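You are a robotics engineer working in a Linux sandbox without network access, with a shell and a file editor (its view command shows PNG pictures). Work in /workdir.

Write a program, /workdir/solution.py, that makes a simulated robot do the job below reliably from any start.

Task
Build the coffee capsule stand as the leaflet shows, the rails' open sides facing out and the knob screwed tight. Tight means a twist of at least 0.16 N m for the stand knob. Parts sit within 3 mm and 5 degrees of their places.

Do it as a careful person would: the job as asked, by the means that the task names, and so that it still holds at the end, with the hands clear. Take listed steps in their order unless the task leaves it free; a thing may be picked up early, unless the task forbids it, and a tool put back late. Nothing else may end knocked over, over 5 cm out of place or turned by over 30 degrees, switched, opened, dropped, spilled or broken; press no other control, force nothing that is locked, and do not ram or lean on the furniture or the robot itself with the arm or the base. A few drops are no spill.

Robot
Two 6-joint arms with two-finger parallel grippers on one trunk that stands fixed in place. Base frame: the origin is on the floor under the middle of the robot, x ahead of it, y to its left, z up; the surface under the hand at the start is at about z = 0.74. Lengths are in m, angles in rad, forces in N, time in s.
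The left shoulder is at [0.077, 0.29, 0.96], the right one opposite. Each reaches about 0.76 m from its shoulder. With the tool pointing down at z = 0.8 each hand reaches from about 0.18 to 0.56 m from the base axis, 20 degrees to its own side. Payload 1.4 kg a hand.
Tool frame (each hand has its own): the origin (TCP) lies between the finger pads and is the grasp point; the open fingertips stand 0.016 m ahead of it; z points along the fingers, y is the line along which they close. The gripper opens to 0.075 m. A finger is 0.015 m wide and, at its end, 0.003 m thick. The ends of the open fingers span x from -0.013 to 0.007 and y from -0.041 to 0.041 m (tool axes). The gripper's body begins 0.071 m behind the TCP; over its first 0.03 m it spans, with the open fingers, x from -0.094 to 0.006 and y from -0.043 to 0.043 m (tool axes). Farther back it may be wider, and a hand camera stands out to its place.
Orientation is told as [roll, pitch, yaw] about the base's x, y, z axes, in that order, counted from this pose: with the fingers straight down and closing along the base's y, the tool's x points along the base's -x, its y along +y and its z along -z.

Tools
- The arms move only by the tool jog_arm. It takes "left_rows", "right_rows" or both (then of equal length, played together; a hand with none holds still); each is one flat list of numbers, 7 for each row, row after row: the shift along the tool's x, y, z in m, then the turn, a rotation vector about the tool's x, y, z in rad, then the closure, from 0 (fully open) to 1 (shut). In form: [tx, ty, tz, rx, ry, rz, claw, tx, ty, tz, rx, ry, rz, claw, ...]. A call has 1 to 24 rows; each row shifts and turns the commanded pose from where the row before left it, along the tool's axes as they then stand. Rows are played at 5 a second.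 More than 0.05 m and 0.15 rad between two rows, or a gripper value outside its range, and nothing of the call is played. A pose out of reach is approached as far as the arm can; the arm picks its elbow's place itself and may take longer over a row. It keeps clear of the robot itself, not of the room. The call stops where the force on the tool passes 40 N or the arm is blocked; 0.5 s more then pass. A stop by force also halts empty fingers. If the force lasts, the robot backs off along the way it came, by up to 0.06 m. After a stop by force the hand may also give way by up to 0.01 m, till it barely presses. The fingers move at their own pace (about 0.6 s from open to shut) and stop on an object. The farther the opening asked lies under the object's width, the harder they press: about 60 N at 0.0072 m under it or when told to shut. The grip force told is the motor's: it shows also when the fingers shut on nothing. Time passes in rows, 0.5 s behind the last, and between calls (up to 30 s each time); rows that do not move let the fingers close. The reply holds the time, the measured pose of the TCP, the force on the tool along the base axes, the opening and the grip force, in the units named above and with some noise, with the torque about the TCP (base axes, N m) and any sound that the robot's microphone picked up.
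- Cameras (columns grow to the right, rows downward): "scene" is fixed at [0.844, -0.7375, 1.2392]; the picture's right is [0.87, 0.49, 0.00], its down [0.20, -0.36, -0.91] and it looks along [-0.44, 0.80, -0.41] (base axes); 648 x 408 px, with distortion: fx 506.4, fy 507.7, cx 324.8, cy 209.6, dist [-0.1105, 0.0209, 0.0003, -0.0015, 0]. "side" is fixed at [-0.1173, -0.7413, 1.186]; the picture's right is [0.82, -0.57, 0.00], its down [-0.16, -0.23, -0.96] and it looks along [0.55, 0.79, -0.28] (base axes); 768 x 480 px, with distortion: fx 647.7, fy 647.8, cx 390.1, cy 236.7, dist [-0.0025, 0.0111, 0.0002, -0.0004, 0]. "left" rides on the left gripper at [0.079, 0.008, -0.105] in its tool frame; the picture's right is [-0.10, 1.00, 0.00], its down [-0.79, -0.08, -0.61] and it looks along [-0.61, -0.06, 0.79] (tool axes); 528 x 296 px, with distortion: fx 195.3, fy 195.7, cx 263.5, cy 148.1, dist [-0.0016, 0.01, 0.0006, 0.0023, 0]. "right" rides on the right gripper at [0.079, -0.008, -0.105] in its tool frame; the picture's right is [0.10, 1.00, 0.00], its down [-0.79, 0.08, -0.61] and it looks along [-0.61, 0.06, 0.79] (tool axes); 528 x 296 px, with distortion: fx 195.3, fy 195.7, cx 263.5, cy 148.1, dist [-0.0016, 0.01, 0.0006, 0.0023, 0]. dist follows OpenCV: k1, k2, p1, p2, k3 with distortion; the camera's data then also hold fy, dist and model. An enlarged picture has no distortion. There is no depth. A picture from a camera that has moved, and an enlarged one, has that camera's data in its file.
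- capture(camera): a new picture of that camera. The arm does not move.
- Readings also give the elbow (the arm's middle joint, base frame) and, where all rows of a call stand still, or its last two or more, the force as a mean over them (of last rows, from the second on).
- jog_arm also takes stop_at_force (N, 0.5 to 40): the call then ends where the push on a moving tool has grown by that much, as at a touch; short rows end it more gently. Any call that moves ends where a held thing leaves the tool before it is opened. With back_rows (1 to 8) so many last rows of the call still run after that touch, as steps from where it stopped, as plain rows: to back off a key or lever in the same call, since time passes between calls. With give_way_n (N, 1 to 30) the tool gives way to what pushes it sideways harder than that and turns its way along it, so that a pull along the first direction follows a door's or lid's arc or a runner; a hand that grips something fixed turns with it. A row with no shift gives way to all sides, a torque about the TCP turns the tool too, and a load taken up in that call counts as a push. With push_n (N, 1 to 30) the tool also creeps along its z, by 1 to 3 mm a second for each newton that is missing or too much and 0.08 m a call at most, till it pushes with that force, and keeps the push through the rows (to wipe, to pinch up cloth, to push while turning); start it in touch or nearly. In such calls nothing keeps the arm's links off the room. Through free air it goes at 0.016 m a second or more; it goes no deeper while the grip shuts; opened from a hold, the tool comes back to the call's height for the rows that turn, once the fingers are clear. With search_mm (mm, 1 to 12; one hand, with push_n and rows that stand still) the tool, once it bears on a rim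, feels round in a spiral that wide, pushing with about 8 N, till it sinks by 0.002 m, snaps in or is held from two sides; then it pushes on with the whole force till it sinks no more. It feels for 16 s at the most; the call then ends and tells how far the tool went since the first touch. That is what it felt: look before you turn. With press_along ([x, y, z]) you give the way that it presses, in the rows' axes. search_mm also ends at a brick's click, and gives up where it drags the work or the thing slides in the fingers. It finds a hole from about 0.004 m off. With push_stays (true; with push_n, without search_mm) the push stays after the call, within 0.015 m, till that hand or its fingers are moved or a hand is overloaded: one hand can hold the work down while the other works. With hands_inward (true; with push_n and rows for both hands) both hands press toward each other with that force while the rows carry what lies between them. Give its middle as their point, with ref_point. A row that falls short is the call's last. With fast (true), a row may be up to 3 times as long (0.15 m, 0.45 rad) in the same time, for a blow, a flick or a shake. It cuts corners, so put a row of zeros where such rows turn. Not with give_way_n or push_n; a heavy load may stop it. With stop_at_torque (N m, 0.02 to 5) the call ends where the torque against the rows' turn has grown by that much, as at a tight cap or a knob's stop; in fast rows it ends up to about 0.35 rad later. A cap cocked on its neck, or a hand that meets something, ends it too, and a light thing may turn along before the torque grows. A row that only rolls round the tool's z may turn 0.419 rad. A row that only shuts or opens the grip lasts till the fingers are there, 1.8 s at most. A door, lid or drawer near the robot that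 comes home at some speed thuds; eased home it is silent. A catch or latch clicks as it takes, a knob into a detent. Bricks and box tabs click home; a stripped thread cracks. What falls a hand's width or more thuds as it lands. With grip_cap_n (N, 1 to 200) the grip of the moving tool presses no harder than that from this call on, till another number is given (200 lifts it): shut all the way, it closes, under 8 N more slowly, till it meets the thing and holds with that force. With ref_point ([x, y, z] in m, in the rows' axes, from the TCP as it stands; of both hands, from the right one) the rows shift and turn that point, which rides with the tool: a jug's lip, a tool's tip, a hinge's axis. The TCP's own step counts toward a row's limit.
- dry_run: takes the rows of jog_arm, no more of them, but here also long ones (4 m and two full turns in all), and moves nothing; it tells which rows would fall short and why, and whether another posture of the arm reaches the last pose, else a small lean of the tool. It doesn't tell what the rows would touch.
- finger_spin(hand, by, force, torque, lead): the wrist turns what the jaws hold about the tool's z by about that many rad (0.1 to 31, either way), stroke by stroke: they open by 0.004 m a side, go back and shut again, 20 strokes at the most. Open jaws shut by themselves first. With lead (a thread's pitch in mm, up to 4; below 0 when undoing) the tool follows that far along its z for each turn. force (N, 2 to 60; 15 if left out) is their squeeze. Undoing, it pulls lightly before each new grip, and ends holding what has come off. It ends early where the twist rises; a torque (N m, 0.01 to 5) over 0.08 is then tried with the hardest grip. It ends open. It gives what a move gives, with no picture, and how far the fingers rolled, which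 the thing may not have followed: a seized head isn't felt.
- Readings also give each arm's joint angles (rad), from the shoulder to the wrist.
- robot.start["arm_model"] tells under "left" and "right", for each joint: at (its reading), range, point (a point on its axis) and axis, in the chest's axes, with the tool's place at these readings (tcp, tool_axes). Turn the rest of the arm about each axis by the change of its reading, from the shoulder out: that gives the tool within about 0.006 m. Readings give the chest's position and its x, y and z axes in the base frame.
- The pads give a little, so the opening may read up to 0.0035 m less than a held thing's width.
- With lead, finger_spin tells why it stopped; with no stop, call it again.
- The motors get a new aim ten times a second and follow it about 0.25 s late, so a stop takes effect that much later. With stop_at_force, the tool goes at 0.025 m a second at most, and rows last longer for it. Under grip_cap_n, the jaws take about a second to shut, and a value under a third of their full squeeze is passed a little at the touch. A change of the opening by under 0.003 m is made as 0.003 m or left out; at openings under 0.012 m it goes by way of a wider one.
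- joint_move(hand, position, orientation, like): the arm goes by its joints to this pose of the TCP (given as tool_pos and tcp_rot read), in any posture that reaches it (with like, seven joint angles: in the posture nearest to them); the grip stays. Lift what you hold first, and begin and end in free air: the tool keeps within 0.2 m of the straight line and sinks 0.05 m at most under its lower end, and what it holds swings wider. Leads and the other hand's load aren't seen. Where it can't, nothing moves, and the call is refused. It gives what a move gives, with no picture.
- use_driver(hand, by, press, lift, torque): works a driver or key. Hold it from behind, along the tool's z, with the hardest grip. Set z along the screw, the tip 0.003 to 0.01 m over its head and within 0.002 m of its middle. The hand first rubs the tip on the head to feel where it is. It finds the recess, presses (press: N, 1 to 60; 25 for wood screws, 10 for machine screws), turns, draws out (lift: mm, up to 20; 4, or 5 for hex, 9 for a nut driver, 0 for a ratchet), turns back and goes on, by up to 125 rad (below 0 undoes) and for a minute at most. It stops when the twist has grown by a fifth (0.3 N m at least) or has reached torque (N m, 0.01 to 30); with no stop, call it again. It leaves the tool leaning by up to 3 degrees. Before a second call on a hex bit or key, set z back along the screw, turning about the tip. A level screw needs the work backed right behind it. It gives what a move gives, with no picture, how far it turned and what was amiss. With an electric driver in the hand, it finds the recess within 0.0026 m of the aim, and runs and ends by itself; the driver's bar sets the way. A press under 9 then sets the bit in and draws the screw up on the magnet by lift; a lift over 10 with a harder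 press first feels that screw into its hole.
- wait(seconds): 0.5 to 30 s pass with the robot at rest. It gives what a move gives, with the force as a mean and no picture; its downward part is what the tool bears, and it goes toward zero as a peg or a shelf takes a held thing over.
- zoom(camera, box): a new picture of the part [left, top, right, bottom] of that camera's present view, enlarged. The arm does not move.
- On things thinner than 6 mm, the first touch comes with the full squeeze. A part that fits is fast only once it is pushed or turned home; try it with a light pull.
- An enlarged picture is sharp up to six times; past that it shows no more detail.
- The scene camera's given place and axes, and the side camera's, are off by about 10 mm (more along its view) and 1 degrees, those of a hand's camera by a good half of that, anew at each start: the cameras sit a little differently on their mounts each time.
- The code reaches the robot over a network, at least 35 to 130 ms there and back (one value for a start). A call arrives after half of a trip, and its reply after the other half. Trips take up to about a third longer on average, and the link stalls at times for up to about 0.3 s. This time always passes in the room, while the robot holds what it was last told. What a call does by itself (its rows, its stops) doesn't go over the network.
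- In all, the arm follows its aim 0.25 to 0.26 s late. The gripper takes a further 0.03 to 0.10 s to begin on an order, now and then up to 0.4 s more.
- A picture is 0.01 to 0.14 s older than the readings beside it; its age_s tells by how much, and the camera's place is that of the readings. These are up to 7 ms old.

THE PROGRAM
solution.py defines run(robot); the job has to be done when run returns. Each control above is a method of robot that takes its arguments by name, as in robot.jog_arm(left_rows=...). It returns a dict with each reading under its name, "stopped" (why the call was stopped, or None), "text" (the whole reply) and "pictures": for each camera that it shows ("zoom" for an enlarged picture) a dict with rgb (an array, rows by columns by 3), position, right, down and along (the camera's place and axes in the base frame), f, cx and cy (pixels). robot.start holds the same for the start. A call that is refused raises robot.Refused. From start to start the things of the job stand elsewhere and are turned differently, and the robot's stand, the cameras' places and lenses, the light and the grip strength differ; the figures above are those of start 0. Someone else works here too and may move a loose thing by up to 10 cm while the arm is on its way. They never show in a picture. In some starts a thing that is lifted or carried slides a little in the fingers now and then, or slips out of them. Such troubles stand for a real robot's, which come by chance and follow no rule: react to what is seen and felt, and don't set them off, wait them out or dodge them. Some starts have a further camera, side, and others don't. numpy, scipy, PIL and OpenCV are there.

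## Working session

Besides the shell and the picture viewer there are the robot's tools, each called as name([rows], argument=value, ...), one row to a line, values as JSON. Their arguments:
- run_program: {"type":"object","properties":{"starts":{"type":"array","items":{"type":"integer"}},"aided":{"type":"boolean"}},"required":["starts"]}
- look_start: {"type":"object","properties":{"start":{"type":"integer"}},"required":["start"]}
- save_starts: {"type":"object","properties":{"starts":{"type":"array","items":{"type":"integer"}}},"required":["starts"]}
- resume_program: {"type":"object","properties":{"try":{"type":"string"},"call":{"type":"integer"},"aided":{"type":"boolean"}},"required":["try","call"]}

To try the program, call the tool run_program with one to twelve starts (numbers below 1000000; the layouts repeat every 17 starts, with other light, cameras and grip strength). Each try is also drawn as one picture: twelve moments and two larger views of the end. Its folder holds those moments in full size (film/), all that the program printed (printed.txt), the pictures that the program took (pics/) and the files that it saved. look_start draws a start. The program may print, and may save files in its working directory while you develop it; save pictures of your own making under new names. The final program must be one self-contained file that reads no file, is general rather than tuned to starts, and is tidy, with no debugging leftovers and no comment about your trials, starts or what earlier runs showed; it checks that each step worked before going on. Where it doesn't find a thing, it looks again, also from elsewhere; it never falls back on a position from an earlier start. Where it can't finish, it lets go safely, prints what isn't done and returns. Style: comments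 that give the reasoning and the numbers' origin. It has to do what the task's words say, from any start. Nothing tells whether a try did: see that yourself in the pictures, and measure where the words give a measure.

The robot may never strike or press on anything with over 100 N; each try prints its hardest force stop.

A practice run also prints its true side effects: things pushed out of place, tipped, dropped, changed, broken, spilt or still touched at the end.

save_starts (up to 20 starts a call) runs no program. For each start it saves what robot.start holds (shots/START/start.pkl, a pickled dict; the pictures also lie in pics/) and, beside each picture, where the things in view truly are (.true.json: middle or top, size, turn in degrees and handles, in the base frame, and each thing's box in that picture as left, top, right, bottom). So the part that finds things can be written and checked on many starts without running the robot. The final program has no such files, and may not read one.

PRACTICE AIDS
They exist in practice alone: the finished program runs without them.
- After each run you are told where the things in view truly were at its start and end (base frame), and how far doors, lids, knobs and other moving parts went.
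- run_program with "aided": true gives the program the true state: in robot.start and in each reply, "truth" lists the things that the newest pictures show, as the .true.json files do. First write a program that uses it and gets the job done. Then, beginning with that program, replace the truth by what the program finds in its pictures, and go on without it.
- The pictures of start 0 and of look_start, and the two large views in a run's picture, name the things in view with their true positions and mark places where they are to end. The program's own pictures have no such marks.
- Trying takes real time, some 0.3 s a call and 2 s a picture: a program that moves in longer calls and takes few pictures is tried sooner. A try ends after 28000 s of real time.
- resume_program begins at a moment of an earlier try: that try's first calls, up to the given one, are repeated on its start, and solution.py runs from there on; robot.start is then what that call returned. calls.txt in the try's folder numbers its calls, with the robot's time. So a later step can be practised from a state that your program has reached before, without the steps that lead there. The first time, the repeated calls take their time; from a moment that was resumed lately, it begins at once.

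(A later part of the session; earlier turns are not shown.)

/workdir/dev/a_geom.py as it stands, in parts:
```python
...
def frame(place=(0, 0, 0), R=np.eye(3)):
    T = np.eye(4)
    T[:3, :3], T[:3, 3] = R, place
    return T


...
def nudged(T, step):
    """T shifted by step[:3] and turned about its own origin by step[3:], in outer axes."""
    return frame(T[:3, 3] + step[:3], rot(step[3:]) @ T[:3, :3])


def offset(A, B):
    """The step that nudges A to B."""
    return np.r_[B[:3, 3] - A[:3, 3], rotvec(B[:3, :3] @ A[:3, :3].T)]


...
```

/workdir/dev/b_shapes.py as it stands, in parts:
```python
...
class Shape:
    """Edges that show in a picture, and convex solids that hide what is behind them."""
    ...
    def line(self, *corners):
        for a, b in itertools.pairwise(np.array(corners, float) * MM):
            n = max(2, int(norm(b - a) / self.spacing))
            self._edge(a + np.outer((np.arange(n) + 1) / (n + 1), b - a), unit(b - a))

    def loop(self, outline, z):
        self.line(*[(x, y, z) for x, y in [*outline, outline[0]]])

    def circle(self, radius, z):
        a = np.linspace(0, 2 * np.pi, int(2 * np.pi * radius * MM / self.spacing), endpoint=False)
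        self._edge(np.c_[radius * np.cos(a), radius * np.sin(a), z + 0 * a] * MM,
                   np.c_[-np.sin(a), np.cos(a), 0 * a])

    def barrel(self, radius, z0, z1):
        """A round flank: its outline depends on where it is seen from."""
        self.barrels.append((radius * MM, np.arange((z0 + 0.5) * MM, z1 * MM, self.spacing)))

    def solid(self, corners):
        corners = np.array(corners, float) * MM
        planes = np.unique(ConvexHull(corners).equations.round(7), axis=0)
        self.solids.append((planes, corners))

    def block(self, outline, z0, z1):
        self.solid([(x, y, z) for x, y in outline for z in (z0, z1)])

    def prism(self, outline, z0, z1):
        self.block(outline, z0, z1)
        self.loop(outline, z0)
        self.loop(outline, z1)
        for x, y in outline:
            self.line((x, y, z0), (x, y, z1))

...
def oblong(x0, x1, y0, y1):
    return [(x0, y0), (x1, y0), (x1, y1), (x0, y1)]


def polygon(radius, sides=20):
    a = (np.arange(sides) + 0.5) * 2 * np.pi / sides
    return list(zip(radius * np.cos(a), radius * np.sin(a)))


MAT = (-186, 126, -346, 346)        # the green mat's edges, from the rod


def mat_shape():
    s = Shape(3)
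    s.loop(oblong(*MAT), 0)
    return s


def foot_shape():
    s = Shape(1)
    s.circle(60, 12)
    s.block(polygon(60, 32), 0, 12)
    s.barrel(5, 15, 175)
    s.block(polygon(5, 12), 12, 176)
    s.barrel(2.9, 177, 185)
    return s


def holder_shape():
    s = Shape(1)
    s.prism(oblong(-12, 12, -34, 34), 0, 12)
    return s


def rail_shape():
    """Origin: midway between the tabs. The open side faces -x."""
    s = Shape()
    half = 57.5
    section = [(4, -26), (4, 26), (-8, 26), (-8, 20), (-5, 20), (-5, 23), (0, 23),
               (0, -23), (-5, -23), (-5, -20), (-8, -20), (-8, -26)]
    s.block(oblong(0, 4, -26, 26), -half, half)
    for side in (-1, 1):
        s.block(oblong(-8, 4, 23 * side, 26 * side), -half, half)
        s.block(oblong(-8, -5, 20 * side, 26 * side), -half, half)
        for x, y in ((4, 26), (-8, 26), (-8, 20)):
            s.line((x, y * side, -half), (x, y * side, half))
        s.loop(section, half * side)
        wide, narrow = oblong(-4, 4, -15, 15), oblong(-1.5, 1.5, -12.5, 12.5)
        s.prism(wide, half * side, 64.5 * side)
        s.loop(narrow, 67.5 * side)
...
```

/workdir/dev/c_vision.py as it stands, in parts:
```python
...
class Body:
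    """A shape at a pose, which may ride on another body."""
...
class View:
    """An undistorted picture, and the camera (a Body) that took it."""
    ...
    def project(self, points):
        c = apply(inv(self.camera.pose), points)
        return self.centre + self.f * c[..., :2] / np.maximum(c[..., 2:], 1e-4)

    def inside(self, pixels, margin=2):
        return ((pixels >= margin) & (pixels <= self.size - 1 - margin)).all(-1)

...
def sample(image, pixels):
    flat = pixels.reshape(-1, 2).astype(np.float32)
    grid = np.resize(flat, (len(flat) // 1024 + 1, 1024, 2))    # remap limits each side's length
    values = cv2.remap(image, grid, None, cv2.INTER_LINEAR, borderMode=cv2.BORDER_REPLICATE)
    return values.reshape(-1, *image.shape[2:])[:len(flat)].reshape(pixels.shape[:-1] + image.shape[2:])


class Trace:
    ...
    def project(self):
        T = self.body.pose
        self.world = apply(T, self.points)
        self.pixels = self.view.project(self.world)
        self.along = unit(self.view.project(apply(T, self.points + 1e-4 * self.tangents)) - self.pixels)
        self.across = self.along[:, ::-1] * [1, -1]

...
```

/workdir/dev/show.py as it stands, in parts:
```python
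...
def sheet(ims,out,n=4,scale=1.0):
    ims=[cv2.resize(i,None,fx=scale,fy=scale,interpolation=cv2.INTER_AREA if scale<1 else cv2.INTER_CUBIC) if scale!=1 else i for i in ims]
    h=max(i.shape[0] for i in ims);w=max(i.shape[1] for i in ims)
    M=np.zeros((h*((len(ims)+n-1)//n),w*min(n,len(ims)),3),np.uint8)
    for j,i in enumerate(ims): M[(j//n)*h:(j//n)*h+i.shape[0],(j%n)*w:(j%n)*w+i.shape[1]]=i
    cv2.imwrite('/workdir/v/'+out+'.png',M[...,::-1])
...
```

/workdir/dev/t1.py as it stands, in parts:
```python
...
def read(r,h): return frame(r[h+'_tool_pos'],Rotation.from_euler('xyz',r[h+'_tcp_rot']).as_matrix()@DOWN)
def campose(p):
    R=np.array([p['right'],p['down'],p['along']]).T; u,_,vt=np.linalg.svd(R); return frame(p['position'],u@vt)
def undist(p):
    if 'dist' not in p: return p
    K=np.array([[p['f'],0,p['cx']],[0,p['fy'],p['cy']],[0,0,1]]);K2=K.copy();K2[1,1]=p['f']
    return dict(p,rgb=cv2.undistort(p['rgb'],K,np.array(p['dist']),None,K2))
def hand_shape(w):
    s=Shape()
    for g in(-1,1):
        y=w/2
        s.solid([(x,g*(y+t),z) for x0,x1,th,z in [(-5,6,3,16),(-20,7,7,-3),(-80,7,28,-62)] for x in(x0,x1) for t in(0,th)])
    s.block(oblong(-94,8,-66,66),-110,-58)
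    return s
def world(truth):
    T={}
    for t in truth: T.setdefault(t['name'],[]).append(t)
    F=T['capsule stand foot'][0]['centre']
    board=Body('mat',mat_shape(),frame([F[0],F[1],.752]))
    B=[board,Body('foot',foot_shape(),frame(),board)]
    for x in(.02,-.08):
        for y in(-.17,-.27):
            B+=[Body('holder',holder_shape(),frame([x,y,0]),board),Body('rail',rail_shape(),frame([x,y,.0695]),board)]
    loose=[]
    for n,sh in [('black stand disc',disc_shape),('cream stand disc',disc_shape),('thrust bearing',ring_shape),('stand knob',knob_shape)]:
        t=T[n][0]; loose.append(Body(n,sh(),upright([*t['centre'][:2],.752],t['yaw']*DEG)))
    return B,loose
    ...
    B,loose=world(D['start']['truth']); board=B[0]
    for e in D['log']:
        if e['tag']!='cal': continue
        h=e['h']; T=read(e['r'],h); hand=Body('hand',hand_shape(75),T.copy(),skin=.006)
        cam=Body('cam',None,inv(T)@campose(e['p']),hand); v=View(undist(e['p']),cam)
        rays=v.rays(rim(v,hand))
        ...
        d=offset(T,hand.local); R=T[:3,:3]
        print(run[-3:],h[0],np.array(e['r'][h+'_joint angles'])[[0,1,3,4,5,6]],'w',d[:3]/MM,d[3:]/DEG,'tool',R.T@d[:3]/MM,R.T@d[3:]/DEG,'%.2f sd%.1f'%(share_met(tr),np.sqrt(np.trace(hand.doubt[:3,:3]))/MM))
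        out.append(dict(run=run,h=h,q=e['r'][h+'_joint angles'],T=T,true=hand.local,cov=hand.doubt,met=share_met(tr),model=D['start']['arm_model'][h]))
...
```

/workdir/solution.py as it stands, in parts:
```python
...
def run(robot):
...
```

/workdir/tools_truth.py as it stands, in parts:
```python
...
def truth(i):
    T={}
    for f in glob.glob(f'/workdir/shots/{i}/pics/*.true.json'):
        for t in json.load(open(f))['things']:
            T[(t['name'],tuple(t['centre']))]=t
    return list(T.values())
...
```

View /workdir/v/a.png

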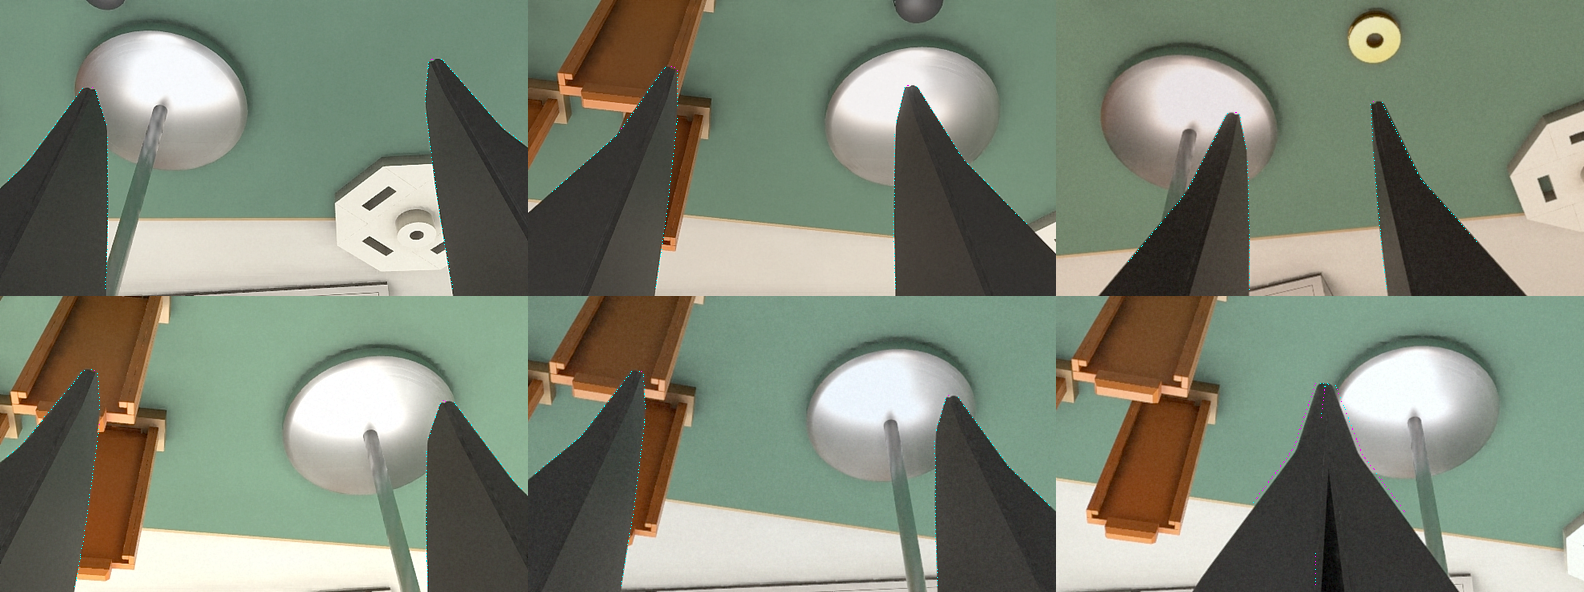

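```bash
cd /workdir/dev; python3 - <<'E'
s=open('b_shapes.py').read()
s=s[:s.index('MAT = (')]+'''MAT = (-186, 126, -346, 346)        # the green mat's edges, from the rod


def mat_shape():
    s = Shape(2)
    s.loop(oblong(*MAT), 0)
    return s


def foot_shape():
    s = Shape()
    for radius, z in ((60, 2), (60, 12), (5, 16), (5, 176.2), (2, 186.3)):
        s.circle(radius, z)
    s.barrel(5, 16, 176)
    s.block(polygon(60, 32), 0, 12)
    s.block(polygon(5, 12), 12, 176.2)
    s.block(polygon(3, 8), 176, 185.3)
    return s


def holder_shape():
    s = Shape(1)
    s.prism(oblong(-13.9, 13.9, -29.9, 29.9), 0, 11.8)
    return s


def rail_shape():
    """Origin: midway between the tabs. The open side faces -x."""
    s = Shape()
    half = 57.5
    section = [(3.9, 25.9), (-7.4, 25.9), (-7.4, 19.6), (-4.5, 19.6), (-4.5, 23), (0, 23)]
    section += [(x, -y) for x, y in reversed(section)]
    wide, narrow = oblong(-4, 4, -14, 14), oblong(-2.25, 2.25, -12.25, 12.25)
    s.block(oblong(0, 3.9, -25.9, 25.9), -half, half)
    for side in (-1, 1):
        s.block(oblong(-7.4, 3.9, 19.6 * side, 25.9 * side), -half, half)
        for x, y in section[:3]:
            s.line((x, y * side, -half), (x, y * side, half))
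        s.loop(section, half * side)
        s.prism(wide, half * side, 64.6 * side)
        s.loop(narrow, 67.6 * side)
        s.solid([(*c, 64.6 * side) for c in wide] + [(*c, 67.6 * side) for c in narrow])
    return s


def disc_shape():
    """Origin: the middle of the underside. The slots lie across +-x and +-y."""
    s = Shape()
    s.prism(polygon(62 / np.cos(np.pi / 8), 8), 0, 10.8)
    for k in range(4):
        turn = rot([0, 0, k * np.pi / 2])[:2, :2]
        s.loop([turn @ c for c in oblong(35.5, 44.5, -14.5, 14.5)], 10.8)
    for radius, z in ((15, 10.8), (15, 24.9), (5.4, 24.9)):
        s.circle(radius, z)
    s.barrel(15, 10.8, 24.9)
    s.block(polygon(15), 10, 24.9)
    return s


def ring_shape():
    s = Shape(0.4)
    for radius, z in ((16, 0), (16, 3.1), (16, 5.9), (16, 9), (5.4, 9)):
        s.circle(radius, z)
    s.block(polygon(16), 0, 9)
    return s


def knob_shape():
    s = Shape(0.4)
    s.circle(14, 0)
    s.circle(14, 17.9)
    s.barrel(14.2, 0, 17.9)
    s.solid([(*c, z) for r, z in ((14, 0), (14, 17.9), (7.5, 22.5)) for c in polygon(r)])
    return s


def hand_shape(opening):
    """In the tool's frame. The outline of the fingers serves to find the camera's mount."""
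    s = Shape(0.5)
    for side in (-1, 1):
        def at(x, thickness, z):
            return x, side * (opening / MM / 2 + thickness), z
        s.line(at(6.5, 2.55, 15), at(6.5, 7.45, -11.8), at(6.5, 15, -30))
        s.line(at(-6.85, 0.1, 15), at(-22.8, 0.3, -4), at(-39.6, 1.6, -24))
        s.line(at(5.5, 0.1, 16), at(-5, 0.1, 16))
        s.line(at(6, 0.2, 15.8), at(6, 1.7, 15.8))
        sections = [(-6, 2.4, 16), (-30, 7.5, -12), (-70, 26, -50), (-94, 28, -58)]
        for pair in itertools.pairwise(sections):
            s.solid([at(x, t, z) for back, thickness, z in pair for x in (back, 6.5) for t in (0, thickness)])
    s.block(oblong(-95, 7, -opening / MM / 2 - 30, opening / MM / 2 + 30), -71, -52)
    s.block(oblong(-95, 7, -45, 45), -102, -57)
    return s
'''
open('b_shapes.py','w').write(s)
s=open('t1.py').read()
a=s.index('def hand_shape'); b=s.index('def world')
s=s[:a]+s[b:]
s=s.replace("hand_shape(75),T.copy(),skin=.006","hand_shape(.075),T.copy(),skin=.002")
s=s.replace("    for e in D['log']:\n","""    mounts={}
    for h in('left','right'):
        e=[e for e in D['log'] if e['tag']=='fingz' and e['h']==h][0]; M=inv(read(e['r'],h))@campose(e['p']); c=Body('c',None,M.copy())
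        fit([View(e['p'],c)],[Body('h',hand_shape(.075),frame())],[],{c:(M,[.004]*3+[.002]*3)},(40,30,20,15,10,8,5,3,2)); mounts[h]=c.local; print(offset(M,c.local)/MM)
    for e in D['log']:
""").replace("inv(T)@campose(e['p']),hand)","mounts[h],hand)").replace("        print(run[-3:]","        if 0: print(run[-3:]")
open('t1.py','w').write(s)
E
python3 t1.py 005_start12 005_start3 005_start7
cat > t5.py <<'E'
exec(open('/workdir/dev/t1.py').read().split("if __name")[0])
C=pickle.load(open('cal.pkl','rb'))
def fk(m,q):
    T=np.eye(4)
    for p,a,x in zip(m['point'],m['axis'],np.array(q)-m['at']):
        R=rot(np.array(a)*x); T=T@frame(p-R@p,R)
    return frame([0,0,.96])@T@frame(m['tcp'],np.array(m['tool_axes']).T)
for key,G in itertools.groupby(C,lambda c:(c['run'],c['h'])):
    G=[c for c in G if c['met']>.86]; m=G[0]['model']; sc=np.r_[[MM]*3,[DEG]*3]
    print(key,len(G),'fk err',np.abs([offset(fk(m,c['q']),c['T'])/sc for c in G]).max(0))
    E=np.array([offset(c['T'],c['true'])/sc for c in G]); print('  mean',E.mean(0),'std',E.std(0))
    def model(x,c,n):
        q=np.array(c['q']); dq=np.insert(x[:6],2,0); return nudged(c['T']@inv(fk(m,q))@fk(m,q+dq)@frame(x[6:9],rot(x[9:12])),np.r_[x[12:15],0,0,0]*n)
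    for n in(0,1):
        def res(x): return np.r_[np.concatenate([np.linalg.cholesky(np.linalg.inv(c['cov']+np.diag([1e-8]*3+[1e-6]*3))).T@offset(model(x,c,n),c['true']) for c in G]),x[:6]/.1,x[6:9]/.02,x[9:12]/.02,x[12:]/.03]
        x=least_squares(res,np.zeros(15)).x; R=np.array([offset(model(x,c,n),c['true'])/sc for c in G])
        print('  ',x[:6]/DEG,x[6:9]/MM,x[9:12]/DEG,x[12:]/MM,'res',R.std(0))
E
python3 t5.py
```

```text
[-1.87  0.86 -2.94 -3.89 -1.87  2.49]
[ 5.59 -1.56 -6.65 -1.87  1.28  1.54]
[-3.13 -0.19  3.26  1.17 -0.22 -1.51]
[-0.98  0.36 -0.4  -3.12 -0.15  3.26]
[ 3.65  2.64  6.25  3.64  0.42 -2.86]
[-3.09 -1.14  8.86  1.62 -0.24 -1.46]
('005_start12', 'left') 13 fk err [0.42 0.46 0.35 0.1  0.1  0.09]
  mean [ 0.48  1.52 -0.5   0.21  0.82 -1.1 ] std [1.1  1.49 1.11 0.5  0.23 0.15]
   [-0.51  0.8   0.27  0.08 -0.83 -1.53] [-1.6   0.12 -4.99] [-0.34 -0.24  0.06] [0. 0. 0.] res [0.65 1.1  0.68 0.12 0.19 0.14]
   [-0.48  0.22  0.07  1.   -0.79 -1.51] [-0.48  0.25 -6.83] [-0.27 -0.4   0.06] [ 4.38 -1.91 -5.83] res [0.59 0.82 0.41 0.16 0.18 0.13]
('005_start12', 'right') 7 fk err [0.39 0.28 0.39 0.11 0.15 0.12]
  mean [ 0.05  4.26  2.23 -1.49 -3.22  4.33] std [1.29 1.29 1.97 0.7  0.27 0.35]
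   [ 0.99 -0.52  0.07 -1.51  1.36 -3.72] [ 2.98  4.59 -0.95] [ 0.73 -0.34 -0.16] [0. 0. 0.] res [0.71 1.2  1.57 0.29 0.19 0.13]
   [ 0.31  0.43 -1.38 -1.41  1.87 -4.41] [-1.67  2.79 -3.91] [ 0.14  0.03 -0.18] [-12.09   2.25  -6.04] res [0.68 0.24 0.3  0.06 0.14 0.14]
('005_start3', 'left') 12 fk err [0.69 0.47 0.54 0.09 0.12 0.1 ]
  mean [-3.59 -9.71  2.91 -3.18 -3.24  1.7 ] std [2.11 3.5  2.73 0.72 0.72 0.34]
   [ 0.13 -1.53  1.91 -4.07 -1.78  1.87] [ 6.41 -1.64 -3.86] [-0.3  -0.66 -0.07] [0. 0. 0.] res [1.76 3.   3.27 0.49 0.28 0.1 ]
   [-0.73  0.53 -0.48 -4.5  -1.73  1.2 ] [-0.64 -0.52 -3.86] [-0.35  0.03 -0.05] [-20.99   1.23  -1.19] res [0.54 0.77 0.95 0.19 0.18 0.14]
('005_start3', 'right') 12 fk err [0.48 0.5  0.65 0.13 0.14 0.11]
  mean [ 0.48  1.15  1.23 -1.19 -1.23  1.59] std [0.77 0.87 0.62 0.25 0.19 0.27]
   [ 0.54 -0.03  0.39 -0.8   0.9  -1.34] [-0.02  1.02 -2.93] [ 0.45 -0.17 -0.06] [0. 0. 0.] res [0.83 0.7  0.48 0.19 0.17 0.12]
   [-0.05  0.34 -0.56 -0.29  1.21 -1.88] [-0.76 -0.24 -6.39] [ 0.07 -0.1  -0.07] [-4.24  4.52 -5.79] res [0.62 0.44 0.28 0.08 0.16 0.12]
('005_start7', 'left') 10 fk err [0.41 0.29 0.47 0.1  0.09 0.11]
  mean [ 0.83 -1.66  1.56  1.24 -1.05 -0.82] std [0.96 1.13 0.9  0.29 0.13 0.17]
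   [ 0.66  0.14  0.45 -1.11  1.25 -0.45] [ 0.75 -0.57 -4.12] [-0.11  0.12  0.02] [0. 0. 0.] res [0.62 0.92 0.7  0.18 0.15 0.11]
   [ 0.28  0.44  0.12 -1.16  1.35 -0.77] [ 0.25  0.13 -4.72] [0.02 0.21 0.03] [-3.33 -2.5  -0.36] res [0.42 0.78 0.49 0.12 0.14 0.11]
('005_start7', 'right') 14 fk err [0.54 0.61 0.65 0.09 0.13 0.11]
  mean [-0.81  1.22  0.92  0.95 -0.83  1.87] std [0.92 0.87 0.6  0.34 0.39 0.17]
   [-0.09 -0.58  1.08 -1.33 -0.88 -1.8 ] [ 0.45  0.47 -2.68] [-0.09 -0.24 -0.07] [0. 0. 0.] res [0.58 0.7  0.78 0.17 0.16 0.11]
   [-0.38 -0.11  0.27 -1.16 -0.81 -2.07] [-0.58 -0.16 -4.07] [-0.17 -0.13 -0.08] [-4.41  0.96 -2.65] res [0.51 0.52 0.37 0.11 0.16 0.11]
```

```bash
cd /workdir/dev; cat > t6.py <<'E'
exec(open('/workdir/dev/t1.py').read().split("if __name")[0])
sys.path.insert(0,'/workdir'); from tools_truth import truth
for i in range(17):
    for t in truth(i):
        if t.get('tilt'): print(i,t)
ims=[]
for i,cam,z in[(14,'scene',.74),(0,'left',.74),(9,'side',.74),(9,'side',.875)]:
    p=pickle.load(open(f'/workdir/shots/{i}/start.pkl','rb'))['pictures'][cam]; v=View(undist(p),Body('c',None,campose(p)))
    Y,X=np.meshgrid(np.arange(.8,-.8,-.0025),np.arange(.9,-.1,-.0025)); px=v.project(np.dstack([X,Y,X*0+z])); im=sample(v.rgb,px)*v.inside(px)[...,None]
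    im[::40,::4]=(255,0,0); im[::4,::40]=(255,0,0); ims.append(im)
sheet(ims,'a',2)
E
python3 t6.py
```

```text
5 {'name': 'thrust bearing', 'centre': [0.265, 0.11, 0.754], 'size': [0.032, 0.032, 0.009], 'yaw': 53.0, 'tilt': 41, 'foot_top_z': [0.735, 0.772], 'box': [263, 10, 286, 37]}
9 {'name': 'thrust bearing', 'centre': [0.265, 0.074, 0.754], 'size': [0.032, 0.032, 0.009], 'yaw': 81.0, 'tilt': 40, 'foot_top_z': [0.738, 0.769], 'box': [202, 34, 223, 56]}
```

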